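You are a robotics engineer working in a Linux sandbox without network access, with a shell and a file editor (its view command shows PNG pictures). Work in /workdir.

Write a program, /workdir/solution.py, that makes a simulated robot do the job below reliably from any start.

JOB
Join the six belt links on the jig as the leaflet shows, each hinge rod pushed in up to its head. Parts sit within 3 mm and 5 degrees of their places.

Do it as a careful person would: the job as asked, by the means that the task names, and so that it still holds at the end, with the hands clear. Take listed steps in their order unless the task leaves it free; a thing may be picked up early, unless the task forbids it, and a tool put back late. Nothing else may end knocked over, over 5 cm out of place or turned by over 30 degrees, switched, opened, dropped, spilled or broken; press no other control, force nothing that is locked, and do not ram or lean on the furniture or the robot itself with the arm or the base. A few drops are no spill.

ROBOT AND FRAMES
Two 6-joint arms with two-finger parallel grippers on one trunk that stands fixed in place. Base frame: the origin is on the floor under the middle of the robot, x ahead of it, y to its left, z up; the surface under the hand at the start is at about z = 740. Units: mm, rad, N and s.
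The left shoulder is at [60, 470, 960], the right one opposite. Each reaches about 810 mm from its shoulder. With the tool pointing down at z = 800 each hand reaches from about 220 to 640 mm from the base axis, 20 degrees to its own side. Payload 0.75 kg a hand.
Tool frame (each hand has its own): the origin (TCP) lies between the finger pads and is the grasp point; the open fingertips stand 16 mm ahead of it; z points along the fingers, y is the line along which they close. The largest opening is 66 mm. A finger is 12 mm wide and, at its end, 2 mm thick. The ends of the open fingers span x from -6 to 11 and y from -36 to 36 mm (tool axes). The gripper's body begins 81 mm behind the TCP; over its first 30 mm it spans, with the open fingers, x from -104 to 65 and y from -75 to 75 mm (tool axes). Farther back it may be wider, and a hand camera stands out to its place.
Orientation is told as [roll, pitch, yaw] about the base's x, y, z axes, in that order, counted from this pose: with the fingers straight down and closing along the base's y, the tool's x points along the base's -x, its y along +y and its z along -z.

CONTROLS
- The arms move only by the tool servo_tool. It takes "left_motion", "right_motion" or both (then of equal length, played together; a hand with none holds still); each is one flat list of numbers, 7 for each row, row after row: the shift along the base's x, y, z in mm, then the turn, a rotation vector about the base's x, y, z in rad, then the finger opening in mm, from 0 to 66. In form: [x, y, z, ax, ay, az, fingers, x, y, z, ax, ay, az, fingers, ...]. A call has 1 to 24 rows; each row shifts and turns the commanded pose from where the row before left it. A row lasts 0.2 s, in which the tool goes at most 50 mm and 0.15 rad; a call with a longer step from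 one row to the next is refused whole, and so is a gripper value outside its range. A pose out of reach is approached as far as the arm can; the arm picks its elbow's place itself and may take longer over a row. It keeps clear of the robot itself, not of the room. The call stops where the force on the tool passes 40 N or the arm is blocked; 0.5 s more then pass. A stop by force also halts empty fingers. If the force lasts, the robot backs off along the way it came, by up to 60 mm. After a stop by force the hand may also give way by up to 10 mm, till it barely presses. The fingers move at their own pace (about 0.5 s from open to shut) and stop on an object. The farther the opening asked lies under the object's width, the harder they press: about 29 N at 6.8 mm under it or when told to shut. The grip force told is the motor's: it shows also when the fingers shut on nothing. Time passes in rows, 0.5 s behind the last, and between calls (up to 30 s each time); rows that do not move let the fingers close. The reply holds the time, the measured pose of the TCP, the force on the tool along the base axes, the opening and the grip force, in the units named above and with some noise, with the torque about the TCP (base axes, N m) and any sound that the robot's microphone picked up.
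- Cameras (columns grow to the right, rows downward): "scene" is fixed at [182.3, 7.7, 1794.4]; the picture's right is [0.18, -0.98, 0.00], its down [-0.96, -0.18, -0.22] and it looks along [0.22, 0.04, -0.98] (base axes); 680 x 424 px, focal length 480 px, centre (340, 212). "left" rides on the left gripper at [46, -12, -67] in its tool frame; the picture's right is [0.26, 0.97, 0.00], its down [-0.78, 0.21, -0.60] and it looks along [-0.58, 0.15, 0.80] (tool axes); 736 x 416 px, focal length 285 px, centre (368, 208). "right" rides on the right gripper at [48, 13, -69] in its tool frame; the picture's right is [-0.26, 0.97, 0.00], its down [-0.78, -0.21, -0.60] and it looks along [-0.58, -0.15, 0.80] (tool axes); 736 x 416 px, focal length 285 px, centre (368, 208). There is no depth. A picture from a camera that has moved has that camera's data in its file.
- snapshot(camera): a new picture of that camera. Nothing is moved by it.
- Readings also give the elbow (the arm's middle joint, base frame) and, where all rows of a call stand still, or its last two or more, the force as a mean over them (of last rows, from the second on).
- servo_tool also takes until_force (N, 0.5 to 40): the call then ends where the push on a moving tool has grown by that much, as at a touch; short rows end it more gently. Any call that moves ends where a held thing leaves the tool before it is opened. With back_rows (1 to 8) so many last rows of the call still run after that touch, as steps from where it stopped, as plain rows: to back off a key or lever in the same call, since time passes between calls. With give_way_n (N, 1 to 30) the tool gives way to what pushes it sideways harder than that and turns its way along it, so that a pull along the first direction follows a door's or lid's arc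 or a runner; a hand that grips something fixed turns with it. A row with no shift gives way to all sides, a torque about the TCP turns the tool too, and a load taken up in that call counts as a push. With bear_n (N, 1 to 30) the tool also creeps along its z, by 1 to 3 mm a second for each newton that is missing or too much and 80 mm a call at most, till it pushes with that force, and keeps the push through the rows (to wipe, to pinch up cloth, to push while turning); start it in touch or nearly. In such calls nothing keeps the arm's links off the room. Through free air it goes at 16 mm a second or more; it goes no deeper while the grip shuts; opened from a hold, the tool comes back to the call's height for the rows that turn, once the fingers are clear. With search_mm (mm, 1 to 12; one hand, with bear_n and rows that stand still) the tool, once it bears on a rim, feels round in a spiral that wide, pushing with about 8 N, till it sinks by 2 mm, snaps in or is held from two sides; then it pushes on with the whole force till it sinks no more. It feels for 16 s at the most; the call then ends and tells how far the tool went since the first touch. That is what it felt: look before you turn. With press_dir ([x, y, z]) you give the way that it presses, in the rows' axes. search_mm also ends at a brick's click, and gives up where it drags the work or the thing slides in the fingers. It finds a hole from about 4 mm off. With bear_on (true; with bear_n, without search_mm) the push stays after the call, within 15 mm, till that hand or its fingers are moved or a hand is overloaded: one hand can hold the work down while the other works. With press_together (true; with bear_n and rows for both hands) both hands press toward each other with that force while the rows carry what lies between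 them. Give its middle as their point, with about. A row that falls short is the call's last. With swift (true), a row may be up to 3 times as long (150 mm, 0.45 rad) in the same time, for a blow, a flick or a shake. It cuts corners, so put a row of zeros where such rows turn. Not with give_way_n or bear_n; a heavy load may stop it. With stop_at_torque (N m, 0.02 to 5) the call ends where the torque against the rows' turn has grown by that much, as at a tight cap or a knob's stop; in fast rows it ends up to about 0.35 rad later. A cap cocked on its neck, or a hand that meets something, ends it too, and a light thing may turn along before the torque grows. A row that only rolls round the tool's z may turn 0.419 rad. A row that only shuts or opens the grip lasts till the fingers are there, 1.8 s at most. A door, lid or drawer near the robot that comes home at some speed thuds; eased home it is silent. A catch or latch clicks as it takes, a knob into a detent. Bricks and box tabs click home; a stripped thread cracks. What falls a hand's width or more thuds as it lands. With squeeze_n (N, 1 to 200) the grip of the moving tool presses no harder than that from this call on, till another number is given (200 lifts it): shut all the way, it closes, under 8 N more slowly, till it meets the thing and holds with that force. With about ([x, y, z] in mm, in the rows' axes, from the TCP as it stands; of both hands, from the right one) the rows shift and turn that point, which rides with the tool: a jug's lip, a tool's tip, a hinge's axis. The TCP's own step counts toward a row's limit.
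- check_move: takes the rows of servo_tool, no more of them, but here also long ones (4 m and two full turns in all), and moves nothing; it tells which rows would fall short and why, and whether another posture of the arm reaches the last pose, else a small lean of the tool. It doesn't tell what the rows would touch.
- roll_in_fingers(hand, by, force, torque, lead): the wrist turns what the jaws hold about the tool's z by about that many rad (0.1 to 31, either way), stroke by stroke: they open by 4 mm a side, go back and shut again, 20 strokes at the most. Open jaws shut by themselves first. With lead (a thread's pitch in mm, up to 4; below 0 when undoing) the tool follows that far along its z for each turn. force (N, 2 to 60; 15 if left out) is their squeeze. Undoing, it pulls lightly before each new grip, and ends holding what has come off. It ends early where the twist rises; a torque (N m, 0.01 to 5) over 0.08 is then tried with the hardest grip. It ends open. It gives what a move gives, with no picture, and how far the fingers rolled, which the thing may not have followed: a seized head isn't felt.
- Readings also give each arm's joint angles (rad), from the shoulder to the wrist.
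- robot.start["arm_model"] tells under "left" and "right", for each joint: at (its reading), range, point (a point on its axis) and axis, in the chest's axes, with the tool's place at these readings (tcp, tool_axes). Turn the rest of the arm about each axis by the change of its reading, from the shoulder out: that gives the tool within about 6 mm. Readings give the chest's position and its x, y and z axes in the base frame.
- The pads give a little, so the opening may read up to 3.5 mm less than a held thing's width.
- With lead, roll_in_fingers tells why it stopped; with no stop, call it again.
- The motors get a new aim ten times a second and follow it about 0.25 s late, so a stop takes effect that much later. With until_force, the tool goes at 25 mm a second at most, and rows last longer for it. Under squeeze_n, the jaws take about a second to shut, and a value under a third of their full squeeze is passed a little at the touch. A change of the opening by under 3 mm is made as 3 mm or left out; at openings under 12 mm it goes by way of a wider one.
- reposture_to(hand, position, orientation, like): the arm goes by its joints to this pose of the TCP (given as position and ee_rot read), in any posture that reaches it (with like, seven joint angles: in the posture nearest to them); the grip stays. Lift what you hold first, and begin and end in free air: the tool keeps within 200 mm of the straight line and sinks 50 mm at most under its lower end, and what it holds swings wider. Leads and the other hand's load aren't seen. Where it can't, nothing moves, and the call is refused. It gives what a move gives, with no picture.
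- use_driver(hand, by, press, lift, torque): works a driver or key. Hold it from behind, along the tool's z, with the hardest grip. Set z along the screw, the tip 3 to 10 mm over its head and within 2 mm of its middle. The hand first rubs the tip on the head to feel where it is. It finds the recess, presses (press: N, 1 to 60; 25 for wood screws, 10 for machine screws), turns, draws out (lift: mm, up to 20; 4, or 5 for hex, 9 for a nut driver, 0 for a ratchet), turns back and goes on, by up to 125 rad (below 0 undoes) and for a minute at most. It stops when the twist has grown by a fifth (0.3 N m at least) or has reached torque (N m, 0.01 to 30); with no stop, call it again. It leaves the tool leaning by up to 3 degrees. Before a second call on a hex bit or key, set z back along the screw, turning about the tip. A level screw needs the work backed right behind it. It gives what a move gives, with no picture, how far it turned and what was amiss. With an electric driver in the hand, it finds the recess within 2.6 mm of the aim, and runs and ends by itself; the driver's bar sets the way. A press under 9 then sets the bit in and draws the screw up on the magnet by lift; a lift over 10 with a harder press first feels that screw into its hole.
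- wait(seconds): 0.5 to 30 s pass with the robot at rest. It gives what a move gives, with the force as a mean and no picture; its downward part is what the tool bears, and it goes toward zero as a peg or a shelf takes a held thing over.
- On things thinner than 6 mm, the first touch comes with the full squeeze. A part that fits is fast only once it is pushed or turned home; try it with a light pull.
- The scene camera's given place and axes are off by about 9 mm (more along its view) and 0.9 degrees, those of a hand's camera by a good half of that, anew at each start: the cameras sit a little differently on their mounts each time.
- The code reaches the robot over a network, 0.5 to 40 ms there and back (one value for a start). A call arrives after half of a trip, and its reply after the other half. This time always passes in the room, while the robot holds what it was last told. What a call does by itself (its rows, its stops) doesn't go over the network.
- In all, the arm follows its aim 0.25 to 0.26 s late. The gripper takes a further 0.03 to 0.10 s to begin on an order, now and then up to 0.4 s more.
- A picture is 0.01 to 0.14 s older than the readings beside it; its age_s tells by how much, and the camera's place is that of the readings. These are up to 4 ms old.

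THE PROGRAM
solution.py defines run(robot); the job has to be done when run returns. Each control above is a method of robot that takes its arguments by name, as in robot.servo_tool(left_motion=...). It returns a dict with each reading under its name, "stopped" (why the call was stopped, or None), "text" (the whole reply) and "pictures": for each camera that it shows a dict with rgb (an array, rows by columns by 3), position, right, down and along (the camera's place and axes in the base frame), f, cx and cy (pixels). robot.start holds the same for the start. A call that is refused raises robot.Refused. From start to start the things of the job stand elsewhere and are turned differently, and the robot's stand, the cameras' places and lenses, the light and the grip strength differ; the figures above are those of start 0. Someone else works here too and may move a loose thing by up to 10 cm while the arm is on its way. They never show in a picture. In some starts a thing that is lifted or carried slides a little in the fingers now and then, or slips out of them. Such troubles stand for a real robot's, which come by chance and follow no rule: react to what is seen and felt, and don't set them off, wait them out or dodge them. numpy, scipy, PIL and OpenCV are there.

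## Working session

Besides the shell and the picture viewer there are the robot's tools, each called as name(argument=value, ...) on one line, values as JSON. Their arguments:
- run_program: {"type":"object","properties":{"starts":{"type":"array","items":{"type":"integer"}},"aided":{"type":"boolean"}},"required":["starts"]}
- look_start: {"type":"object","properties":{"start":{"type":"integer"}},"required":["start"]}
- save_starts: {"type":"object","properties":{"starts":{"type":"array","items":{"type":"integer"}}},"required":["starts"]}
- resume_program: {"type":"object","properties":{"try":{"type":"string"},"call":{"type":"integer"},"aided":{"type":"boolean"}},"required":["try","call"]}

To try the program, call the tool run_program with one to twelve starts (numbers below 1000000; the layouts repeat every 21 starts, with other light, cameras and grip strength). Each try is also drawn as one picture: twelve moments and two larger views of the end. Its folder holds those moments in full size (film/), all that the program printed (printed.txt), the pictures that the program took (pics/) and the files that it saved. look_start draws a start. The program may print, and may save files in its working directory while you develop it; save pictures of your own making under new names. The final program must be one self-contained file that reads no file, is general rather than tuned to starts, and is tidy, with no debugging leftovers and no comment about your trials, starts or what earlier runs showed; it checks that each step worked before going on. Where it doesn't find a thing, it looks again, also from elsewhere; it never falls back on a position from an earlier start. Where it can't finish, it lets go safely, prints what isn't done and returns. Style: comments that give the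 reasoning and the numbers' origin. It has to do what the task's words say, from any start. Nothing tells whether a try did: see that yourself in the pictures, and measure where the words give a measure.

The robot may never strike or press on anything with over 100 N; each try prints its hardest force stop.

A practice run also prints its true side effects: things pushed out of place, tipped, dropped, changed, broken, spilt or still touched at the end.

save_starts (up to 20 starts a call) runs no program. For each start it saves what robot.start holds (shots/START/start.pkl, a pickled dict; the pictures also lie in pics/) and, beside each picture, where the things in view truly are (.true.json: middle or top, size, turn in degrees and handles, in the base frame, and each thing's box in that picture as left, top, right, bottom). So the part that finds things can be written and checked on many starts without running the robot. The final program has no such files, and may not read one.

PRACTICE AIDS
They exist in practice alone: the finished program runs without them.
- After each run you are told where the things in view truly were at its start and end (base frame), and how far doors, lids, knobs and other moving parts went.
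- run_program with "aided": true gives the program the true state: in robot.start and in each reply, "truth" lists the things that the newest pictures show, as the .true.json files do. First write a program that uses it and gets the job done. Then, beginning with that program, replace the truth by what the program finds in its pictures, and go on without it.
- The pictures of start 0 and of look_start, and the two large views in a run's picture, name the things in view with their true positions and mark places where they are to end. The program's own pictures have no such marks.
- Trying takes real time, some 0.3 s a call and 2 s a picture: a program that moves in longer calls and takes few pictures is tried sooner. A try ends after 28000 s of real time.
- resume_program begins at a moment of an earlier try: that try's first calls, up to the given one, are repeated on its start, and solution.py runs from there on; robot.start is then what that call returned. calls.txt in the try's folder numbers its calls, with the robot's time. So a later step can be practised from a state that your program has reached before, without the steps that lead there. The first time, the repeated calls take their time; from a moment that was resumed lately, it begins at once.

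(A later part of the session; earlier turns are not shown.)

```bash
cd /workdir; ls; wc -l src/*; cat dev/build.sh; cat dev/hooks.py
```

```text
crop.py
dev
mont.py
my
ortho.py
pics
runs
shots
solution.py
src
start0
    13 src/00_header.py
    91 src/10_base.py
   287 src/20_shapes.py
   276 src/30_view.py
   166 src/40_scene.py
   244 src/50_arm.py
   310 src/60_room.py
   279 src/70_plan.py
    75 src/75_rodplan.py
   161 src/80_links.py
   161 src/85_rods.py
    54 src/90_search.py
    88 src/95_run.py
  2205 total
#!/bin/bash
# build.sh [extra files]: development build with hooks;  build.sh final: the clean file
cd /workdir
if [ "$1" = final ]; then cat src/*.py > solution.py; else cat src/*.py dev/hooks.py "$@" > solution.py; fi
python -m py_compile solution.py && echo built; rm -rf __pycache__


# ================= development hooks
import pickle as _pk, time as _time, sys as _sys, os as _os, traceback as _tb
from PIL import Image as _Im, ImageDraw as _ID
np.set_printoptions(precision=1, suppress=True, linewidth=200)
_D = dict(n=0, calls=0, t=0.0, truth={}, room=None, fits=0, pic=0)
_LOG = open('log.txt', 'w')
def _log(*a): print(f"[{_D['calls']}|{_D['t']:.0f}]", *a, flush=True, file=_LOG)
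def _f6(x): return f"{np.round(x[:3],1)}{np.round(np.degrees(x[3:]),1)}"
class _Robot:
    def __init__(s, r): s.r = r; s.start = r.start; s.Refused = r.Refused
    def __getattr__(s, k):
        def f(**kw):
            rep = getattr(s.r, k)(**kw); _D['calls'] += 1; _D['t'] = rep.get('t', _D['t'])
            if k == 'snapshot': _D['pic'] += 1
            for x in rep.get('truth') or []: _D['truth'][x['name']] = x
            _D['last_truth'] = rep.get('truth') or _D.get('last_truth')
            if rep.get('stopped'): _log('STOPPED', rep['stopped'])
            if 'out of reach' in rep['text'] or 'sound' in rep['text'].lower() and 'sound: none' not in rep['text'].lower():
                _log('TEXT', [l for l in rep['text'].split('\n') if 'reach' in l or 'ound' in l])
            return rep
        return f
def _overlay(view, parts, name, text):
    P, T = view.outline(parts); s = 2
    im = _Im.fromarray(view.rgb.astype('u1')).resize(tuple(int(v) for v in view.size * s), _Im.BICUBIC); d = _ID.Draw(im)
    if len(P):
        uv = view.project(P)[0]; gap, st = view.nearest_edges(uv, view.normals(P, T), 2)
        for p, e, w in zip((uv + .5) * s, gap, st): d.rectangle([p[0] - 1, p[1] - 1, p[0], p[1]], fill='cyan' if w < view.faint else 'lime' if abs(e) < .8 else 'red')
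    im = im.rotate(180); _ID.Draw(im).text((2, 2), text, fill='magenta'); im.save(name, quality=88)
_fit0 = Fit.__init__
def _fit(s, views, parts, pivot, sigma, search=0):
    _fit0(s, views, parts, pivot, sigma, search)
    who = _sys._getframe(1).f_code.co_name
    if who in ('settle', 'find_strays'): return
    _D['fits'] += 1
    text = f"fit{_D['fits']} {who} sc {s.score:.2f} n {s.count} mv {_f6(offset(pivot, s.move @ pivot))} sd {_f6(np.sqrt(np.diag(s.spread)))}"
    _log('   ', text)
    for k, v in enumerate(views):
        _overlay(v, [(sh, s.move @ T) for sh, T in parts], f"f{_D['fits']:03d}{'abc'[k]}.jpg", text)
    if SAVE_FITS:
        def name(sh): return next((k for k, v in _SH.items() if v is sh), None)
        _pk.dump(dict(who=who, views=[(v.rgb.astype('u1'), v.f, v.centre, v.camera, [(name(a), b) for a, b in v.screens]) for v in views],
                      parts=[(name(a), b) for a, b in parts], pivot=pivot, sigma=sigma, search=search, move=s.move), open(f"f{_D['fits']:03d}.pkl", 'wb'))
Fit.__init__ = _fit
_SH = dict(JIG=JIG, ROD=ROD, LEAFLET=LEAFLET, REST=REST, GRIPPER=GRIPPER, **LINKS, **{f'F{k}': v for k, v in FINGERS.items()}, **{f'S{k}': v for k, v in FINGER_SHADES.items()})
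SAVE_FITS = True
_app0 = Arm.approach
def _app(s, T, way, tolerance, point=FINGER_TIP, *a, **k):
    c = _D['calls']; ok = _app0(s, T, way, tolerance, point, *a, **k)
    _log(f"    approach {s.hand} ok={ok} n={_D['calls']-c} miss {s.miss(T, point)} turn {np.degrees(step(s.tool, T)[3:])} lag {s.lag*1000} F {s.force}")
    return ok
Arm.approach = _app
_grip0 = Arm.grip
def _grip(s, width, *a, **k):
    m = s.miss(s.true_pose(s.goal), FINGER_TIP); _grip0(s, width, *a, **k); _log(f"    grip {s.hand} {width} -> {s.opening} miss before {m} F {s.force}")
Arm.grip = _grip
class _P(_pk.Pickler):
    def persistent_id(s, o):
        if isinstance(o, _Robot): return 'robot'
        if isinstance(o, Shape): return next(k for k, v in _SH.items() if v is o)
def _save(room, tag):
    def d(o):
        if isinstance(o, Thing): return ('T', next(k for k, v in _SH.items() if v is o.shape), o.T, o.askew, id(o))
        if isinstance(o, Arm): return ('A', {k: d(v) for k, v in vars(o).items() if k != 'robot'})
        if isinstance(o, list): return [d(v) for v in o]
        if isinstance(o, dict): return {k: d(v) for k, v in o.items()}
        return o
    _pk.dump({k: d(v) for k, v in vars(room).items() if k != 'robot'}, open(f"state_{_D['calls']}.pkl", 'wb'))
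def _load(robot, path):
    memo = {}
    def u(o):
        if isinstance(o, tuple) and isinstance(o[0], str) and o[0] == 'T': return Thing(_SH[o[1]], o[2]) if len(o) == 3 else memo.setdefault(o[4], Thing(_SH[o[1]], o[2], o[3]))
        if isinstance(o, tuple) and isinstance(o[0], str) and o[0] == 'A':
            a = Arm.__new__(Arm); vars(a).update({k: u(v) for k, v in o[1].items()}); a.robot = robot; return a
        if isinstance(o, list): return [u(v) for v in o]
        if isinstance(o, dict): return {k: u(v) for k, v in o.items()}
        return o
    room = Room.__new__(Room); vars(room).update(u(_pk.loads(path) if isinstance(path, bytes) else _pk.load(open(path, 'rb')))); room.robot = robot
    if 'links' in vars(room): room.loose = vars(room).pop('links') + vars(room).pop('rods'); room.spotted = []; room.ghosts = []; room.lost = []
    return room
_sur0 = Room.survey
def _sur(s, *a, **k):
    r = _sur0(s, *a, **k); _D['room'] = s; _save(s, '')
    _log('SURVEY belt', len(s.belt), 'hinged', list(s.hinged), 'links', [(l.shape.colour[0], *l.T[:2, 3].round().astype(int).tolist()) for l in s.lying_about(*LINKS.values())], 'rods', len(s.lying_about(ROD)), 'spotted', len(s.spotted))
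    return r
Room.survey = _sur
_take0 = take
def take(room, p, *a, **k):
    _log(f"TAKE {p.thing.shape.colour}{' ASKEW' * p.thing.askew} {p.arm.hand} cost {p.cost:.1f} at {p.thing.T[:3,3]} lean {np.degrees(np.arccos(-p.tool[2,2])):.0f} tip {apply(p.hold.T,FINGER_TIP)} w {p.width} slide {p.slide} way {p.way}")
    return _take0(room, p, *a, **k)
_learn0 = Arm.learn
def _learn(s, true):
    _learn0(s, true); _log(f"      learn {s.hand} n={len(s.sightings)} off {s.offsets*1000} shift {s.shift} local {_f6(s.local)}")
Arm.learn = _learn
_mis0 = Mishap.__init__
def _mis(s, *a): _mis0(s, *a); _D['room'] and _save(_D['room'], ''); _log('MISHAP', *a, [f.name for f in _tb.extract_stack()[-6:-1]])
Mishap.__init__ = _mis
_fs0 = find_strays
def find_strays(view, shape, guesses, known):
    r = _fs0(view, shape, guesses, known); _D['fits'] += 1
    text = f"fit{_D['fits']} strays {shape.colour} " + ' '.join(f"{t.T[:3,3]} tilt {np.degrees(np.arccos(np.clip(t.T[2,2],-1,1))):.0f} hd {np.degrees(heading(t.T)):.0f}" for t in r)
    _log('   ', text); _overlay(view, [tuple(t) for t in r] or [(shape, pose())], f"f{_D['fits']:03d}a.jpg", text)
    def name(sh): return next((k for k, v in _SH.items() if v is sh), None)
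    _pk.dump(dict(who='strays', views=[(view.rgb.astype('u1'), view.f, view.centre, view.camera, [(name(a), b) for a, b in view.screens])], parts=[(name(shape), T) for T in guesses], shape=name(shape), known=known), open(f"f{_D['fits']:03d}.pkl", 'wb'))
    return r
_run0 = run
def run(robot):
    t = _time.time(); r = _Robot(robot)
    try: globals().get('dev_run', _run0)(r)
    finally: _log('END real', round(_time.time() - t), 'cpu', round(_time.process_time()), 'pics', _D['pic'])
```

```bash
cd /workdir; cat src/00_header.py src/10_base.py src/20_shapes.py
```

```text
"""Sets six belt links on their jig and joins them with five hinge rods.

The scene camera gives a rough map of the table before every move. All fine work is done by the
hands' cameras: measured shapes of the jig, the links and the rods are fitted to the edges in
their pictures, which also shows by how much the arms' readings are off.

A link is taken by its rib, measured in the fingers, lowered onto its teeth and looked at again.
A rod is taken by its head, lined up with its hinge under both hands' cameras, pushed in, and
seen to be home. A part that no arm can take all the way goes by a free spot on the table.
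When a step fails, the hands are emptied, lost parts are looked for, and the move is planned anew.

Poses are 4 x 4 matrices; lengths are in mm and angles in rad.
"""
import itertools

import cv2
import numpy as np
from scipy.optimize import least_squares
from scipy.spatial import ConvexHull
from scipy.spatial.transform import Rotation

HANDS = ("left", "right")
UP = np.array([0.0, 0.0, 1.0])
TABLE = 740.0                   # height of the work surface, from the task


class Mishap(Exception):
    """A step went wrong; the things have to be looked at anew."""


# ---------------------------------------------------------------- poses

def rot(axis, angle):
    c, s = np.cos(angle), np.sin(angle)
    i, j = {"x": (1, 2), "y": (2, 0), "z": (0, 1)}[axis]
    R = np.eye(3)
    R[i, i], R[i, j], R[j, i], R[j, j] = c, -s, s, c
    return R


def pose(p=(0, 0, 0), R=None):
    T = np.eye(4)
    T[:3, 3] = p
    if R is not None:
        T[:3, :3] = R
    return T


def inv(T):
    return pose(-T[:3, :3].T @ T[:3, 3], T[:3, :3].T)


def apply(T, points):
    return np.asarray(points, float) @ T[:3, :3].T + T[:3, 3]


def twist(x):
    """The pose of a shift x[:3] and a rotation vector x[3:]."""
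    return pose(x[:3], Rotation.from_rotvec(x[3:]).as_matrix())


def step(A, B):
    """Shift and rotation vector, both in the outer frame, that lead from pose A to B."""
    turn = Rotation.from_matrix(B[:3, :3] @ A[:3, :3].T).as_rotvec()
    return np.r_[B[:3, 3] - A[:3, 3], turn]


def offset(A, B):
    """Pose B as a shift and a rotation vector in the axes of A."""
    return step(np.eye(4), inv(A) @ B)


def shifted(T, by):
    return pose(by) @ T


def nudged(T, by):
    """The pose after a step as step() gives it."""
    return pose(T[:3, 3] + by[:3], Rotation.from_rotvec(by[3:]).as_matrix() @ T[:3, :3])


def between(A, B, count):
    """So many poses on the straight way from A to B, the last of them B."""
    return [nudged(A, step(A, B) * k / count) for k in range(1, count + 1)]


def wrap(angle):
    return (angle + np.pi) % (2 * np.pi) - np.pi


def norm(v):
    return float(np.linalg.norm(v))


def heading(T):
    """Direction of a part's long (y) axis over the table."""
    return np.arctan2(T[1, 1], T[0, 1])


def flat(x, y, z, direction):
    """A level pose whose y axis points in this direction."""
    return pose((x, y, z), rot("z", direction - np.pi / 2))


# ---------------------------------------------------------------- shapes

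def box(x, y, z):
    """The corners of a box with these ranges."""
    return np.array(list(itertools.product(x, y, z)), float)


def convex(corners):
    """A solid as its faces' planes, and the middle and radius of a ball around it."""
    corners = np.array(corners, float)
    planes = np.unique(ConvexHull(corners).equations.round(6), axis=0)
    middle = corners.mean(0)
    return planes, middle, np.linalg.norm(corners - middle, axis=1).max()


def wire(corners, gap):
    """Points along the twelve edges of a solid whose corners are listed like a box's."""
    pairs = [(corners[i], corners[i + bit]) for i in range(8) for bit in (1, 2, 4) if not i & bit]
    points = [np.linspace(a, b, int(norm(b - a) / gap) + 2) for a, b in pairs]
    return np.unique(np.concatenate(points).round(3), axis=0)


class Shape:
    """A part as the cameras see it: points on its edges, and solids that hide things."""

    def __init__(self, colour=None, middle=(0, 0, 0)):
        self.colour, self.middle = colour, middle
        self.edges = np.zeros((0, 4, 3))    # point, tangent, normals of the two faces
        self.rounds = []                    # cones along y, whose outline depends on the view
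        self.solids = []
        self.bulk = []                      # a few coarser solids, to keep clear of
        self.skin = np.zeros((0, 3))        # points on these, for when the part is carried

    def solid(self, corners):
        self.solids.append(convex(corners))

    def keep_off(self, x, y, z):
        self.bulk.append(convex(box(x, y, z)))
        self.skin = np.r_[self.skin, wire(box(x, y, z), 10)]

    def line(self, a, b, n1, n2, gap=2.5):
        a, b = np.array(a, float), np.array(b, float)
        count = max(1, round(norm(b - a) / gap))
        rows = [(a + (b - a) * (k + 0.5) / count, (b - a) / norm(b - a), n1, n2)
                for k in range(count)]
        self.edges = np.concatenate([self.edges, rows])

    def block(self, x, y, low, z0, z1, top=None, foot=True, gap=2.5):
        """An upright block of half sizes low, tapering to the half sizes top."""
        top = top or low
        signs = ((-1, -1), (1, -1), (1, 1), (-1, 1))
        lo = np.array([(x + a * low[0], y + b * low[1], z0) for a, b in signs], float)
        hi = np.array([(x + a * top[0], y + b * top[1], z1) for a, b in signs], float)
        sides = np.cross(np.roll(lo, -1, 0) - lo, hi - lo)
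        for i in range(4):
            self.line(hi[i - 1], hi[i], sides[i - 1], (0, 0, 1), gap)
            self.line(lo[i], hi[i], sides[i - 1], sides[i], gap)
            if foot:
                self.line(lo[i - 1], lo[i], sides[i - 1], (0, 0, -1), gap)
        self.solid(np.r_[lo, hi])

    def ring(self, x, y, z, radius, face, bore=False):
        """A circle round the y direction on an end face that looks along face * y."""
        rows = []
        for a in (np.arange(14) + 0.5) * 2 * np.pi / 14:
            out, end = np.array([np.cos(a), 0, np.sin(a)]), (0, face, 0)
            rows.append(((x, y, z) + radius * out, (-out[2], 0, out[0]), end, end if bore else out))
        self.edges = np.concatenate([self.edges, rows])

    def cone(self, x, z, y0, y1, r0, r1):
        self.rounds.append((x, z, y0, y1, r0, r1))
        self.solid([(x + r * np.cos(a), y, z + r * np.sin(a))
                    for y, r in ((y0, r0), (y1, r1)) for a in np.arange(10) * np.pi / 5])

    def outline(self, eye):
        """Points and tangents of the edges that face an eye (given in the part's frame)."""
        facing = (np.einsum("nkj,nj->nk", self.edges[:, 2:], eye - self.edges[:, 0]) > 0).any(1)
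        points, tangents = [self.edges[facing, 0]], [self.edges[facing, 1]]
        for x, z, y0, y1, r0, r1 in self.rounds:
            slope = (r1 - r0) / (y1 - y0)
            cosine = (r0 + slope * (eye[1] - y0)) / max(np.hypot(eye[0] - x, eye[2] - z), 1e-6)
            if abs(cosine) >= 1:
                continue
            y = np.arange(y0 + 1, y1, 2.0)
            r = r0 + slope * (y - y0)
            for side in (-1, 1):
                a = np.arctan2(eye[2] - z, eye[0] - x) + side * np.arccos(cosine)
                points.append(np.c_[x + r * np.cos(a), y, z + r * np.sin(a)])
                tangents.append(np.tile((slope * np.cos(a), 1, slope * np.sin(a)), (len(y), 1)))
        return np.concatenate(points), np.concatenate(tangents)

    def hides(self, eye, points):
        """Which points lie behind this part for the eye (all in the part's frame)."""
        hidden = np.zeros(len(points), bool)
        rays = points - eye
        units = rays / np.linalg.norm(rays, axis=1)[:, None]
        for planes, middle, radius in self.solids:
            to = middle - eye
            near = np.flatnonzero(~hidden & (to @ to - (units @ to) ** 2 < radius ** 2))
            if len(near):
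                # The solid is taken 0.2 mm small, so that it doesn't hide its own edges.
                rate = rays[near] @ planes[:, :3].T
                cut = -(planes[:, :3] @ eye + planes[:, 3] + 0.2) / np.where(rate == 0, 1e-9, rate)
                enters = np.where(rate < 0, cut, 0).max(1)
                hidden[near] = enters < np.minimum(np.where(rate >= 0, cut, 1).min(1), 1)
        return hidden


class Thing:
    """A shape at a pose; it unpacks like the pairs that Fit and clearance take."""

    def __init__(self, shape, T, askew=False):
        self.shape, self.T = shape, T
        self.askew = askew                  # it lies tilted, or on top of something

    def __iter__(self):
        return iter((self.shape, self.T))

    @property
    def middle(self):
        return apply(self.T, self.shape.middle)

    def is_at(self, other, within=30.0):
        return self.shape is other.shape and norm((self.middle - other.middle)[:2]) < within


# All sizes of parts were measured by fitting these shapes to close pictures of them.
# Links and jig: x runs along the belt, y along the hinges away from the robot, z up.
PITCH = 50.0                    # from hinge to hinge
HINGE_Z = 7.0                   # hinge axis over a link's underside
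BODY_Z = 14.0                   # a link's body; its rib stands on it
HALF_WIDTH = 42.0               # from a link's middle to its end faces
RIB_TOP = {"blue": 29.0, "yellow": 29.0, "white": 50.0}
JIG_Z = TABLE + 45.0            # top of the jig's plate
TOOTH_Z = 9.0
HEAD, HEAD_RADIUS, SHAFT = 18.0, 5.5, 83.0
ROD_Z = TABLE + 29.0            # axis of a rod that lies in the rest
# The leaflet, from left to right: its steps 2 to 4 set these down, step 5 adds the rods.
BELT = ("blue", "white", "blue", "yellow", "white", "blue")


def link_shape(colour):
    """Three knuckles a side, staggered so that the link is the same after half a turn."""
    s = Shape(colour, (0, 0, HINGE_Z))
    s.block(0, 0, (16.9, HALF_WIDTH), 0, BODY_Z)
    s.block(0, 0, (2.2, 40), BODY_Z, RIB_TOP[colour])
    for side, y in itertools.product((-1, 1), (-35.4, -7.1, 21.2)):
        x, y = side * PITCH / 2, side * y
        s.cone(x, HINGE_Z, y - 6.1, y + 6.1, 7.1, 7.1)
        s.solid(box((side * 16, x), (y - 6.1, y + 6.1), (0.7, 13.3)))
        for face in (-1, 1):
            s.ring(x, y + 6.1 * face, HINGE_Z, 7.1, face)
            s.ring(x, y + 6.1 * face, HINGE_Z, 3.9, face, bore=True)
            s.line((side * 17, y + 6.1 * face, 13.3), (side * 22, y + 6.1 * face, 13.3),
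                   (0, 0, 1), (0, face, 0))
    s.keep_off((-32, 32), (-HALF_WIDTH, HALF_WIDTH), (0, BODY_Z))
    s.keep_off((-2.2, 2.2), (-40, 40), (BODY_Z, RIB_TOP[colour]))
    return s


def jig_shape():
    """A plate on two legs, with a pair of tapered teeth for each link."""
    s = Shape()
    s.block(0, 0, (164, 39), -11.8, 0, gap=3)
    for k, y in itertools.product(range(6), (-26, 26)):
        s.block((k - 2.5) * PITCH, y, (5.6, 6.6), 0, 5, gap=4)
        s.block((k - 2.5) * PITCH, y, (5.6, 6.6), 5, TOOTH_Z, (3.6, 4.6), foot=False, gap=4)
    for x in (-140, 140):
        s.solid(box((x - 12, x + 12), (-20, 20), (-45, -12)))
        s.keep_off((x - 12, x + 12), (-20, 20), (-45, -12))
        s.keep_off((x, x * 1.22), (-12, 12), (-45, -38))        # the leg's foot
    s.keep_off((-164, 164), (-39, 39), (-12, 0))
    s.keep_off((-131, 131), (-32, 32), (0, TOOTH_Z))
    return s


def rod_shape():
    """Its origin is at the head's shoulder, and y runs to the point."""
    s = Shape("orange", (0, (SHAFT - HEAD) / 2, 0))
    s.cone(0, 0, -HEAD + 0.4, 0, 5.4, 5.4)
    s.cone(0, 0, 0, SHAFT - 6.5, 2.75, 2.75)
    s.cone(0, 0, SHAFT - 6.5, SHAFT, 2.75, 1.1)
    s.ring(0, -HEAD + 0.4, 0, 5.3, -1)
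    s.ring(0, 0, 0, 5.3, 1)
    s.ring(0, SHAFT, 0, 1.1, 1)
    s.keep_off((-HEAD_RADIUS, HEAD_RADIUS), (-HEAD, 0), (-HEAD_RADIUS, HEAD_RADIUS))
    s.keep_off((-2.7, 2.7), (0, SHAFT), (-2.7, 2.7))
    return s


END_FOR_END = pose((0, SHAFT - HEAD, 0), rot("z", np.pi))


def lying(x, y, direction):
    """A rod on the table: it rests on its head's shoulder and on the end of its shaft."""
    return flat(x, y, TABLE + HEAD_RADIUS, direction) @ pose(R=rot("x", -2.75 / 76.5))


def leaflet_shape():
    """An A3 sheet that leans back on a prop; the origin is the middle of its lower edge."""
    s = Shape()
    corners = [(-210, 0, 1), (210, 0, 1), (210, 140, 263), (-210, 140, 263)]
    for k in range(4):
        s.line(corners[k - 1], corners[k], (0, -1, 0.5), (0, -1, 0.5), 8)
    s.solid(corners + [(-210, 193, 0), (210, 193, 0)])
    s.bulk.append(convex(corners + [(-210, 193, 0), (210, 193, 0)]))
    return s


def rest_shape():
    """The rods' rest, as an obstacle only: two rails on a board."""
    s = Shape()
    s.keep_off((-100, 100), (-32, -20), (0, 31))
    s.keep_off((-100, 100), (20, 32), (0, 31))
    s.keep_off((-100, 100), (-40, 40), (0, 12))
    return s


# A finger in the tool frame, with y counted outward from half the opening: a wedge, and the
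# round root behind it. Triangulated from the hand cameras' pictures at two openings.
FINGER_TIP = np.array([4.7, 0.0, 16.0])
FINGER_WEDGE = np.array([(9.6, 0, 16), (-0.3, 0, 16), (9.6, 1.7, 16), (-0.3, 1.7, 16),
                         (19.3, 5.7, -35.5), (-19.1, 5.2, -35.5),
                         (19.7, 24.8, -35.5), (-19.1, 24.8, -35.5)])
FINGER_ROOT = np.array([(x, y, z) for x, z in ((19, -35), (26, -43), (27, -52), (21, -59),
                                               (11, -81), (-30, -81), (-19, -35))
                        for y in (-0.11 * (z - 16), 28)])


def finger_shape(side, grow=0.0):
    """The finger on this side of the tool's y; grow widens it as a thing that hides others."""
    s = Shape()
    for corners in (FINGER_WEDGE, FINGER_ROOT):
        spread = [c + grow * np.array(d) for c in corners
                  for d in itertools.product((-1, 1), repeat=3)]
        s.solid(np.array(spread) * (1, side, 1))
    w = FINGER_WEDGE * (1, side, 1)
    front, back, inner, outer = (1, 0, 0.18), (-1, 0, 0.2), (0, -side, -0.1), (0, side, 0.45)
    s.line(w[0], w[1], inner, inner, 1.0)
    s.line(w[1], w[5], inner, back, 1.5)
    s.line(w[0], w[4], inner, front, 1.5)
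    s.line(w[2], w[6], outer, front, 1.5)
    s.bulk = s.solids
    return s


LINKS = {colour: link_shape(colour) for colour in RIB_TOP}
JIG, ROD, LEAFLET, REST = jig_shape(), rod_shape(), leaflet_shape(), rest_shape()
PARTS = [*LINKS.values(), ROD]
FINGERS = {side: finger_shape(side) for side in (-1, 1)}
FINGER_SHADES = {side: finger_shape(side, grow=1.2) for side in (-1, 1)}


def fingers(tool, width, shapes=FINGER_SHADES):
    return [(shapes[side], tool @ pose((0, side * width / 2, 0))) for side in (-1, 1)]


# The rest of a gripper, as the other hand's camera shows it: the fingers' rail, the motors,
# the box on the far side, and the camera (on its place for either hand).
GRIPPER_BOXES = [box((-24, 24), (-75, 75), (-100, -66)), box((-35, 35), (-35, 35), (-230, -100)),
                 box((-110, -25), (-25, 25), (-137, -92)), box((24, 65), (-24, 24), (-92, -70))]
GRIPPER = Shape()
GRIPPER.solids = GRIPPER.bulk = [convex(corners) for corners in GRIPPER_BOXES]
# The beam that carries the arms, in the base frame: there check_move begins to refuse.
BEAM = Shape()
BEAM.keep_off((0, 168), (-800, 800), (TABLE, 830))
BODY_SKIN = np.concatenate([wire(corners, 14) for corners in GRIPPER_BOXES])
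FINGER_SKIN = np.r_[wire(FINGER_WEDGE, 6), wire(box((-27, 26), (5, 28), (-66, -42)), 12)]


def finger_skin(width):
    finger = FINGER_SKIN + (0, width / 2, 0)
    return np.r_[finger, finger * (1, -1, 1)]


def clearance(points, parts, enough=40.0):
    """How far the points stay from these parts, at least; more than enough isn't told."""
    least = enough
    for shape, T in parts:
        local = (points - T[:3, 3]) @ T[:3, :3]
        for planes, middle, radius in shape.bulk:
            near = local[((local - middle) ** 2).sum(1) < (radius + enough) ** 2]
            if len(near):
                least = min(least, (near @ planes[:, :3].T + planes[:, 3]).max(1).min())
    return least
```

```bash
cd /workdir; cat src/30_view.py
```

```text
# ---------------------------------------------------------------- pictures

# A grid over all of the table that the arms can reach.
CELL = 2.0
PLAN = np.dstack(np.meshgrid(np.arange(100, 950, CELL), np.arange(-800, 800, CELL), indexing="ij"))
# Points in the middle of the table, before the robot; most of them are bare.
TABLE_MIDDLE = box(np.arange(280, 620, 10), np.arange(-420, 420, 10), [TABLE])


class View:
    """A picture, the place of its camera, and what is known to stand in the way."""

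    def __init__(self, picture, camera=None, screens=()):
        self.rgb = picture["rgb"].astype(np.float32)
        self.f = picture["f"]
        self.centre = np.array([picture["cx"], picture["cy"]]) - 0.5    # pixel middles
        self.size = np.array(self.rgb.shape[1::-1])
        self.camera = told_camera(picture) if camera is None else camera
        self.screens = list(screens)
        self.smooth = cv2.GaussianBlur(self.rgb, (0, 0), 0.6)
        # Most of a picture is even, so the median slope is the grain; an edge has to top it.
        slope = np.linalg.norm(self.smooth[:, 2:] - self.smooth[:, :-2], axis=2)
        self.faint = max(3.0, 1.2 * float(np.median(slope)))
        self.cache = {}

    def follow(self, motion):
        """Moves the camera, with what rides along with it, to where it has turned out to be."""
        self.camera = motion @ self.camera
        self.screens = [part if isinstance(part, Thing) else (part[0], motion @ part[1])
                        for part in self.screens]

    def project(self, points):
        """Pixels and depths of points in the world."""
        local = apply(inv(self.camera), points)
        depth = local[..., 2]
        return self.centre + self.f * local[..., :2] / np.maximum(depth, 1)[..., None], depth

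    def rays(self):
        """A point on each pixel's line of sight."""
        uv = np.dstack(np.meshgrid(*map(np.arange, self.size))) - self.centre
        return apply(self.camera, np.dstack([uv, np.full(uv.shape[:2], self.f)]))

    def at_height(self, point, z):
        """Where the line of sight through a point meets the height z."""
        eye = self.camera[:3, 3]
        return eye + (point - eye) * (z - eye[2]) / (point[2] - eye[2])

    def inside(self, points, border=3):
        uv, depth = self.project(points)
        return (depth > 15) & ((uv > border) & (uv < self.size - 1 - border)).all(-1)

    def clear(self, points, others=()):
        """Which points are in the picture with nothing in front of them."""
        seen = self.inside(points)
        for shape, T in self.screens + list(others):
            back = inv(T)
            seen[seen] = ~shape.hides(apply(back, self.camera[:3, 3]), apply(back, points[seen]))
        return seen

    def outline(self, parts):
        """The edge points of these (shape, pose) pairs that show, and their tangents."""
        points, tangents = [], []
        for shape, T in parts:
            p, t = shape.outline(apply(inv(T), self.camera[:3, 3]))
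            points.append(apply(T, p))
            tangents.append(t @ T[:3, :3].T)
        points, tangents = np.concatenate(points), np.concatenate(tangents)
        seen = self.clear(points, parts)
        return points[seen], tangents[seen]

    def normals(self, points, tangents):
        along = self.project(points + 0.1 * tangents)[0] - self.project(points)[0]
        along /= np.linalg.norm(along, axis=1)[:, None] + 1e-9
        return np.c_[-along[:, 1], along[:, 0]]

    def pixels(self, image, points):
        """What an image of this view has where these points show."""
        u, v = np.clip(self.project(points)[0].round(), 0, self.size - 1).astype(int).T
        return image[v, u]

    def hues(self):
        """Logarithms of red to green, of blue to green and of green, and where there is light.

        They are taken against the bare table's, so that the camera's colour cast drops out.
        """
        if "hues" not in self.cache:
            logs = np.log(cv2.GaussianBlur(self.rgb, (0, 0), 0.8) + 8)
            hues = np.dstack([logs[..., 0] - logs[..., 1], logs[..., 2] - logs[..., 1], logs[..., 1]])
            bare = TABLE_MIDDLE[self.clear(TABLE_MIDDLE)]
            table = self.pixels(hues, bare) if len(bare) > 60 else hues.reshape(-1, 3)
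            table = table[table[:, 2] >= np.percentile(table[:, 2], 35)]    # no arms or shadows
            self.cache["hues"] = (*(hues - np.median(table, 0)).transpose(2, 0, 1),
                                  logs.max(2) > np.log(36))
        return self.cache["hues"]

    def paint(self, colour):
        """From 0 to 1, how much each pixel looks like this colour of plastic."""
        if colour not in self.cache:
            red, blue, green, lit = self.hues()
            # Measured (red, blue): blue links (-0.1, 0.7), yellow (0.1, -0.6), rods (0.4, -0.3),
            # wood (0.15, -0.25), and white plastic, steel and paper (-0.05, 0.1).
            light = (green + 0.45) / 0.2
            level = np.minimum.reduce({
                "blue": [(blue - 0.35) / 0.2],
                "yellow": [(-blue - 0.33) / 0.15, (0.28 - red) / 0.08],
                "orange": [(red - 0.24) / 0.12],
                "thin orange": [(red - 0.11) / 0.12],       # a far shaft, blurred into the table
                "wood": [(red - 0.04) / 0.05, (blue + 0.5) / 0.1],
                "white": [(blue - 0.03) / 0.04, (0.33 - blue) / 0.1, light],
                "table": [(0.07 - np.hypot(red, blue)) / 0.02, light]}[colour])
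            self.cache[colour] = (np.clip(level, 0, 1) * lit).astype(np.float32)
        return self.cache[colour]

    def share_of(self, colour, points):
        """How much of this colour the picture shows at these points."""
        return self.pixels(self.paint(colour), points).mean()

    def from_above(self, image, z):
        """An image of this view laid out on the grid PLAN at the height z."""
        uv = self.project(np.dstack([PLAN, np.full(PLAN.shape[:2], z)]))[0].astype(np.float32)
        return cv2.remap(image, uv[..., 0], uv[..., 1], cv2.INTER_LINEAR)

    def lure(self, blur, colour):
        """For each of 8 directions, how much of an edge (and of the colour) is near a pixel."""
        if "edges" not in self.cache:
            gx, gy = (cv2.Sobel(self.smooth, -1, *d) / 4 for d in ((1, 0), (0, 1)))
            xx, xy, yy = (gx * gx).sum(2), (gx * gy).sum(2), (gy * gy).sum(2)
            power = np.sqrt(xx + yy)
            level = power ** 2 / (power ** 2 + (3 * self.faint) ** 2)
            double = np.arctan2(2 * xy, xx - yy)
            maps = np.array([level * np.maximum(np.cos(double - k * np.pi / 4), 0) ** 3
                             for k in range(8)], np.float32)
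            self.cache["edges"] = maps - 0.5 * maps.mean(0)     # clutter is no edge
        if (blur, colour) not in self.cache:
            # Blurring thins a line out; the gain gives it back its height.
            maps = np.array([cv2.GaussianBlur(m, (0, 0), blur) for m in self.cache["edges"]])
            maps = np.tanh(maps * (0.6 + 0.6 * blur))
            if colour:
                maps += 0.5 * cv2.GaussianBlur(self.paint(colour), (0, 0), blur)
            self.cache[blur, colour] = maps
        return self.cache[blur, colour]

    def nearest_edges(self, uv, normals, reach):
        """Distance along each normal to the likeliest edge, and that edge's strength."""
        s = np.arange(-reach - 1, reach + 1.01, 0.5)
        profile = 0
        for k in (-1, 0, 1):
            start = uv + k * normals[:, ::-1] * (1, -1)
            at = (start[:, None] + s[:, None] * normals[:, None]).astype(np.float32)
            profile = profile + cv2.remap(self.smooth, at[..., 0], at[..., 1], cv2.INTER_LINEAR,
                                          borderMode=cv2.BORDER_REPLICATE) / 3
        slope, s = np.linalg.norm(profile[:, 2:] - profile[:, :-2], axis=2), s[1:-1]
        middle = slope[:, 1:-1]
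        peaks = (middle >= slope[:, 2:]) & (middle > slope[:, :-2])
        merit = peaks * np.sqrt(middle) * np.exp(-0.5 * (s[1:-1] / (0.6 * reach)) ** 2)
        rows, best = np.arange(len(uv)), merit.argmax(1) + 1
        a, b, c = (slope[rows, best + k] for k in (-1, 0, 1))
        found = merit.max(1) > 0
        fine = np.where(found, 0.25 * (a - c) / np.minimum(a - 2 * b + c, -1e-6), 0)
        return s[best] + fine, b * found


def told_camera(picture):
    axes = np.array([picture["right"], picture["down"], picture["along"]], float).T
    return pose(picture["position"], Rotation.from_matrix(axes).as_matrix())


class Fit:
    """Moves a rigid group of parts till its edges lie on those of one or more pictures.

    The group is expected where parts puts it, give or take sigma (mm and rad, along and
    about the axes of the pose pivot). Afterwards move is the motion found, score the share of
    its edge points that met an edge, count their number, and spread the remaining doubt.
    """

    def __init__(self, views, parts, pivot, sigma, search=0):
        self.views, self.parts, self.pivot = views, parts, pivot
        self.sigma = np.array(sigma, float)
        self.move, self.score, self.count = np.eye(4), 0.0, 0
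        self.spread = np.diag(self.sigma ** 2)
        seen = self.outlines(np.zeros(6))
        if sum(len(p) for p, _ in seen) < 12:
            return
        starts = [np.zeros(6)] + (self.search(seen[0], search) if search else [])
        tried = [self.refine(x, seen, (6, 4, 3, 2) if k == 0 else (3, 3, 2))
                 for k, x in enumerate(starts)]
        x = max(tried, key=lambda t: t[1] - 0.004 * norm(t[0] / self.sigma) ** 2)[0]
        seen = self.outlines(x)
        self.count = sum(len(p) for p, _ in seen)
        if self.count >= 12:
            x, self.score, self.spread = self.refine(x, seen, (2, 2, 1.5))
            self.move = self.motion(x)

    def motion(self, x):
        return self.pivot @ twist(x) @ inv(self.pivot)

    def outlines(self, x):
        """What shows of the group when moved by x, given in its expected place."""
        M = self.motion(x)
        seen = [view.outline([(s, M @ T) for s, T in self.parts]) for view in self.views]
        return [(apply(inv(M), p), t @ M[:3, :3]) for p, t in seen]

    def slopes(self, view, points, x):
        """Pixels of the points, and how they change with each element of x."""
        uv = view.project(apply(self.motion(x), points))[0]
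        steps = np.diag([1e-2] * 3 + [1e-4] * 3)
        return uv, np.stack([(view.project(apply(self.motion(x + d), points))[0] - uv) / d.sum()
                             for d in steps], axis=2)

    def refine(self, x, seen, reaches):
        prior = np.diag(self.sigma ** -2.0)
        for reach in reaches:
            rows, gaps, strengths, plays = [], [], [], []
            M = self.motion(x)
            for view, (points, tangents) in zip(self.views, seen):
                if len(points):
                    uv, J = self.slopes(view, points, x)
                    normals = view.normals(apply(M, points), tangents @ M[:3, :3].T)
                    gap, strength = view.nearest_edges(uv, normals, reach)
                    rows.append(np.einsum("ni,nij->nj", normals, J))
                    gaps.append(gap)
                    strengths.append(strength / view.faint)
                    # An edge is found to 0.6 pixels, and the shapes are right to 0.2 mm.
                    plays.append(np.hypot(0.6, 0.2 * view.f / view.project(apply(M, points))[1]))
            J, gap, strength, play = map(np.concatenate, (rows, gaps, strengths, plays))
            trust = np.clip((strength - 0.5) / 3, 0, 1)
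            dx = np.zeros(6)
            for _ in range(5):      # least squares that give way to outliers
                weight = trust / (1 + ((gap - J @ dx) / (0.25 * reach)) ** 2)
                normal = (J.T * weight) @ J + prior
                dx = np.linalg.solve(normal, (J.T * weight) @ gap - prior @ x)
            x = x + dx
        met = np.clip(strength / 2, 0, 1) * np.exp(-0.5 * ((gap - J @ dx) / play) ** 2)
        return x, float(met.mean()), np.linalg.inv(normal)

    def search(self, seen, rounds):
        """Starts for refine: random poses, bred on ever sharper maps of the first picture."""
        view, rng = self.views[0], np.random.default_rng(0)
        if len(seen[0]) < 12:
            return []
        some = rng.permutation(len(seen[0]))[:220]
        points, tangents = seen[0][some], seen[1][some]
        normals = view.normals(points, tangents)
        turn = np.round(np.arctan2(normals[:, 1], normals[:, 0]) * 8 / np.pi).astype(int) % 8
        J = np.einsum("ni,nij->nj", normals, self.slopes(view, points, np.zeros(6))[1])
        local = apply(inv(self.pivot), points).astype(np.float32)
        to_camera = inv(view.camera) @ self.pivot
        colours = {shape.colour for shape, _ in self.parts}
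        colour = colours.pop() if len(colours) == 1 else None

        def merit(X, blur):
            R = to_camera[:3, :3] @ Rotation.from_rotvec(X[:, 3:]).as_matrix()
            c = R.astype(np.float32) @ local.T
            c += apply(to_camera, X[:, :3]).astype(np.float32)[:, :, None]
            scale = np.float32(view.f) / np.maximum(c[:, 2], 1)
            u, v = ((c[:, k] * scale + np.float32(view.centre[k] + 0.5)).astype(np.int32)
                    for k in (0, 1))
            within = (u >= 0) & (u < view.size[0]) & (v >= 0) & (v < view.size[1])
            hits = view.lure(blur, colour)[turn, v * within, u * within]
            return (np.where(within, hits, 0.15).mean(1)
                    - 0.004 * ((X / self.sigma) ** 2).sum(1))

        starts = []
        for _ in range(rounds):
            X = rng.normal(size=(2000, 6)) * self.sigma
            for blur in (5.0, 5.0, 2.5, 2.5, 2.5, 1.2, 1.2):
                best = X[np.argsort(-merit(X, blur))[:50]]
                # Offspring differ by about the blur in the picture, whichever way they move.
                spread = np.linalg.inv(J.T @ J / len(J) * 4 / blur ** 2
                                       + np.diag(4 / self.sigma ** 2))
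                noise = rng.normal(size=(750, 6)) @ np.linalg.cholesky(spread).T
                X = np.r_[best, np.repeat(best, 15, 0) + noise]
            starts.append(X[np.argmax(merit(X, 1.2))])
        return starts
```

```bash
cd /workdir; cat src/40_scene.py
```

```text
# ---------------------------------------------------------------- the table from above

def footprint(shape):
    """A part as level rectangles about its middle: x, y, z and two half sizes each."""
    if shape is ROD:
        return [(0, -41.5, 0, 5.5, 9), (0, 8, 0, 2.75, 41)]
    body = [(0, 0, 17, 42)] + [(s * 24, s * y, 8, 6) for s in (-1, 1) for y in (-35, -7, 21)]
    return ([(x, y, z, a, b) for x, y, a, b in body for z in (-3, 5)]
            + [(0, 0, z, 2.5, 40) for z in np.arange(RIB_TOP[shape.colour] - HINGE_Z, 7, -3)])


def matches(view, colour, z, rectangles, directions, where, apart=0, border=8, known=None):
    """Places (score, x, y, direction) of a coloured outline on these cells, the best first."""
    plan = view.from_above(view.paint(colour), z)
    if known is not None:       # what is behind known things may or may not have the colour
        plan = np.where(view.from_above(known, z), 0.3, plan).astype(np.float32)
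    # What stands higher shows farther from the camera, by so much in the picture's middle.
    slant = view.camera[:2, 2] / max(-view.camera[2, 2], 0.5)
    half = int(max(np.hypot(abs(x) + a, abs(y) + b) + abs(h) * norm(slant) + border
                   for x, y, h, a, b in rectangles) / CELL)
    cells = np.dstack(np.mgrid[-half:half + 1, -half:half + 1]) * CELL
    scores = []
    for direction in directions:
        R = rot("z", direction - np.pi / 2)[:2, :2]
        outside = np.min([(np.abs((cells - h * slant) @ R - (x, y)) - (a, b)).max(2)
                          for x, y, h, a, b in rectangles], axis=0)
        core = np.clip(0.5 - outside / CELL, 0, 1)
        rim = (outside > CELL / 2) & (outside < border)
        scores.append(cv2.filter2D(plan, -1, core / core.sum() - rim / rim.sum()))
    best, which = np.where(where, np.max(scores, axis=0), -1), np.argmax(scores, axis=0)
    while True:
        at = np.unravel_index(best.argmax(), best.shape)
        yield best[at], *PLAN[at], directions[which[at]]
        cv2.circle(best, (int(at[1]), int(at[0])), int(apart / CELL), -1, cv2.FILLED)


def settle(view, shape, T, sigma=(4, 4, 1e-3, 1e-6, 1e-6, 0.08), search=0):
    """A level part's pose, made exact on the picture's edges, and the fit."""
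    fit = Fit([view], [(shape, T)], T, sigma, search)
    return fit.move @ T, fit


def covered(view, parts):
    """The picture's pixels that these parts fill, a little widened."""
    mask = np.zeros(view.rgb.shape[:2], np.uint8)
    for shape, T in parts:
        uv, depth = view.project(apply(T, shape.edges[:, 0] if len(shape.edges) else shape.skin))
        if (depth > 15).any():
            cv2.fillConvexPoly(mask, cv2.convexHull(uv[depth > 15].round().astype(np.int32)), 1)
    return cv2.dilate(mask, np.ones((3, 3)))


def cell_of(points):
    """The index into PLAN of points over the table."""
    cell = (np.asarray(points)[..., :2] - PLAN[0, 0]) / CELL
    return tuple(np.clip(cell, 0, np.array(PLAN.shape[:2]) - 1).astype(int).T)


def find_table(view):
    """For each cell of PLAN, how far it lies inside the table's edges."""
    bare = (view.from_above(view.paint("table"), TABLE) > 0.5).astype(np.uint8)
    labels = cv2.connectedComponents(cv2.morphologyEx(bare, cv2.MORPH_OPEN, np.ones((7, 7))))[1]
    # Things on the table may cut it into patches; all of some size in its middle belong to it.
    patches = np.flatnonzero(np.bincount(labels[cell_of(TABLE_MIDDLE)]) > 0.05 * len(TABLE_MIDDLE))
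    top = (np.isin(labels, patches) & (labels > 0)).astype(np.uint8)
    if top.any():
        cv2.fillConvexPoly(top, cv2.convexHull(cv2.findNonZero(top)), 1)
    return cv2.distanceTransform(np.pad(top, 1), cv2.DIST_L2, 5)[1:-1, 1:-1] * CELL


def find_jig(view, table):
    """The jig's front faces the robot, so only turns of up to 15 degrees are tried."""
    rough = matches(view, "white", JIG_Z, [(0, 0, 0, 164, 39)], np.radians(np.arange(-15, 16, 3)),
                    table > 60, 100)
    # The jig scores over 0.6 on its colour and its edges, the leaflet about 0.5 on both.
    best = (1.1, None)
    for score, x, y, a in itertools.islice(rough, 3):
        T, fit = settle(view, JIG, flat(x, y, JIG_Z, a), (6, 6, 1e-3, 1e-6, 1e-6, 0.03), 1)
        best = (score + fit.score, T) if score + fit.score > best[0] else best
    return best[1]


def find_leaflet(view, jig):
    """Its lower edge is where a long band of paper begins behind the jig."""
    paper = np.maximum(view.paint("white"), view.paint("blue")) * (1 - covered(view, [(JIG, jig)]))
    plan = view.from_above(paper.astype(np.float32), TABLE)
    plan[PLAN[..., 0] < jig[0, 3]] = 0
    best = (0.4, None)
    cells = np.dstack(np.mgrid[-130:131, -130:131]) * CELL
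    for direction in np.radians(np.arange(-30, 31, 3)):
        x, y = np.moveaxis(cells @ rot("z", direction - np.pi / 2)[:2, :2], 2, 0)
        core = (np.abs(x) < 210) & (y > 0) & (y < 24)
        front = (np.abs(x) < 210) & (y < 0) & (y > -24)
        ends = (np.abs(x) > 216) & (np.abs(x) < 250) & (y > 0) & (y < 24)
        score = cv2.filter2D(plan, -1, core / core.sum() - front / front.sum()
                             - 0.3 * ends / ends.sum())
        if score.max() > best[0]:
            at = np.unravel_index(score.argmax(), score.shape)
            best = (score[at], flat(*PLAN[at], TABLE, direction))
    return best[1]


def find_rest(view, table):
    """The wooden rest, or None."""
    rough = matches(view, "wood", TABLE + 15, [(0, 0, h, 100, 40) for h in (-10, 10)],
                    np.radians(np.arange(0, 180, 4)), table > 0, border=20)
    score, x, y, a = next(rough)
    return flat(x, y, TABLE, a) if score > 0.35 else None


def find_links(view, shape, table, known):
    """Links of one colour that stand on the table, the likeliest first."""
    rough = matches(view, shape.colour, TABLE + HINGE_Z, footprint(shape),
                    np.radians(np.arange(0, 180, 7.5)), table > 0, 55, known=known)
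    fits = [settle(view, shape, flat(x, y, TABLE, a)) + (score,)
            for score, x, y, a in itertools.islice(rough, 7) if score > 0.3]
    # Real links score 0.6 to 0.9 on their edges, streaks on the floor under 0.4.
    fits.sort(key=lambda f: -f[1].score - f[2])
    return [T for T, fit, _ in fits if fit.score > 0.47]


def find_rods(view, colour, z, directions, where, known):
    """Rods that lie level at this height, the likeliest first."""
    # Each rod also matches when shifted along itself, so many more places are taken than five.
    rough = itertools.islice(matches(view, colour, z, footprint(ROD), directions, where, 12,
                                     known=known), 50)
    rods = []
    # A blurred rod matches nearly as well end for end; in doubt its head is toward the robot.
    for score, x, y, a in sorted(rough, key=lambda m: -m[0] - 0.02 * np.cos(m[3])):
        again = any((np.abs(apply(inv(T), (x, y, z)) - ROD.middle)[:2] < (12, 70)).all()
                    for T in rods)
        if score > 0.35 and not again:
            T = flat(x, y, z, a) @ inv(pose(ROD.middle))
            T, fit = settle(view, ROD, T, (2, 4, 1e-3, 1e-6, 1e-6, 0.04))
            print('   rod',colour,round(score,2),round(fit.score,2),x,y) if VERB else 0
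            if score + fit.score > 1:
                rods.append(T)
    return rods
VERB=False

def find_strays(view, shape, guesses, known):
    """Parts of one shape in a close picture, tilted or on top of things, the likeliest first."""
    rod = shape is ROD
    starts = list(guesses)
    for z in (TABLE + 15, JIG_Z + 15):
        rough = matches(view, shape.colour, z, footprint(shape),
                        np.radians(np.arange(0, 360 if rod else 180, 7.5)), 6, 35 if rod else 55,
                        known=known)
        starts += [flat(x, y, z, a) @ inv(pose(shape.middle)) for score, x, y, a in rough
                   if score > 0.3]
    found = []
    for T in starts + [T @ END_FOR_END for T in starts if rod]:
        for share in (1, 0.3):
            sigma = share * np.array((8, 8, 15, 0.25, 1e-6 if rod else 0.25, 0.12))
            fit = Fit([view], [(shape, T)], T @ pose(shape.middle), sigma, search=3)
            T = fit.move @ T
        # Most of it has to show, in its colour, and it can't be sunk into the table.
        showing = fit.count / len(shape.outline(apply(inv(T), view.camera[:3, 3]))[0])
        spine = [(0, y, 0) for y in range(-15, 75, 5)] if rod else box((-9, 9), (-30, 30), (14,))
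        if (fit.score > 0.6 and showing > 0.4 and view.share_of(shape.colour, apply(T, spine)) > 0.3
                and apply(T, shape.skin)[:, 2].min() > TABLE - 12):
            found.append(((fit.score - 0.5) * showing, Thing(shape, T)))
    things = [thing for _, thing in sorted(found, key=lambda f: -f[0])]
    return [t for k, t in enumerate(things) if not any(t.is_at(other) for other in things[:k])]
```

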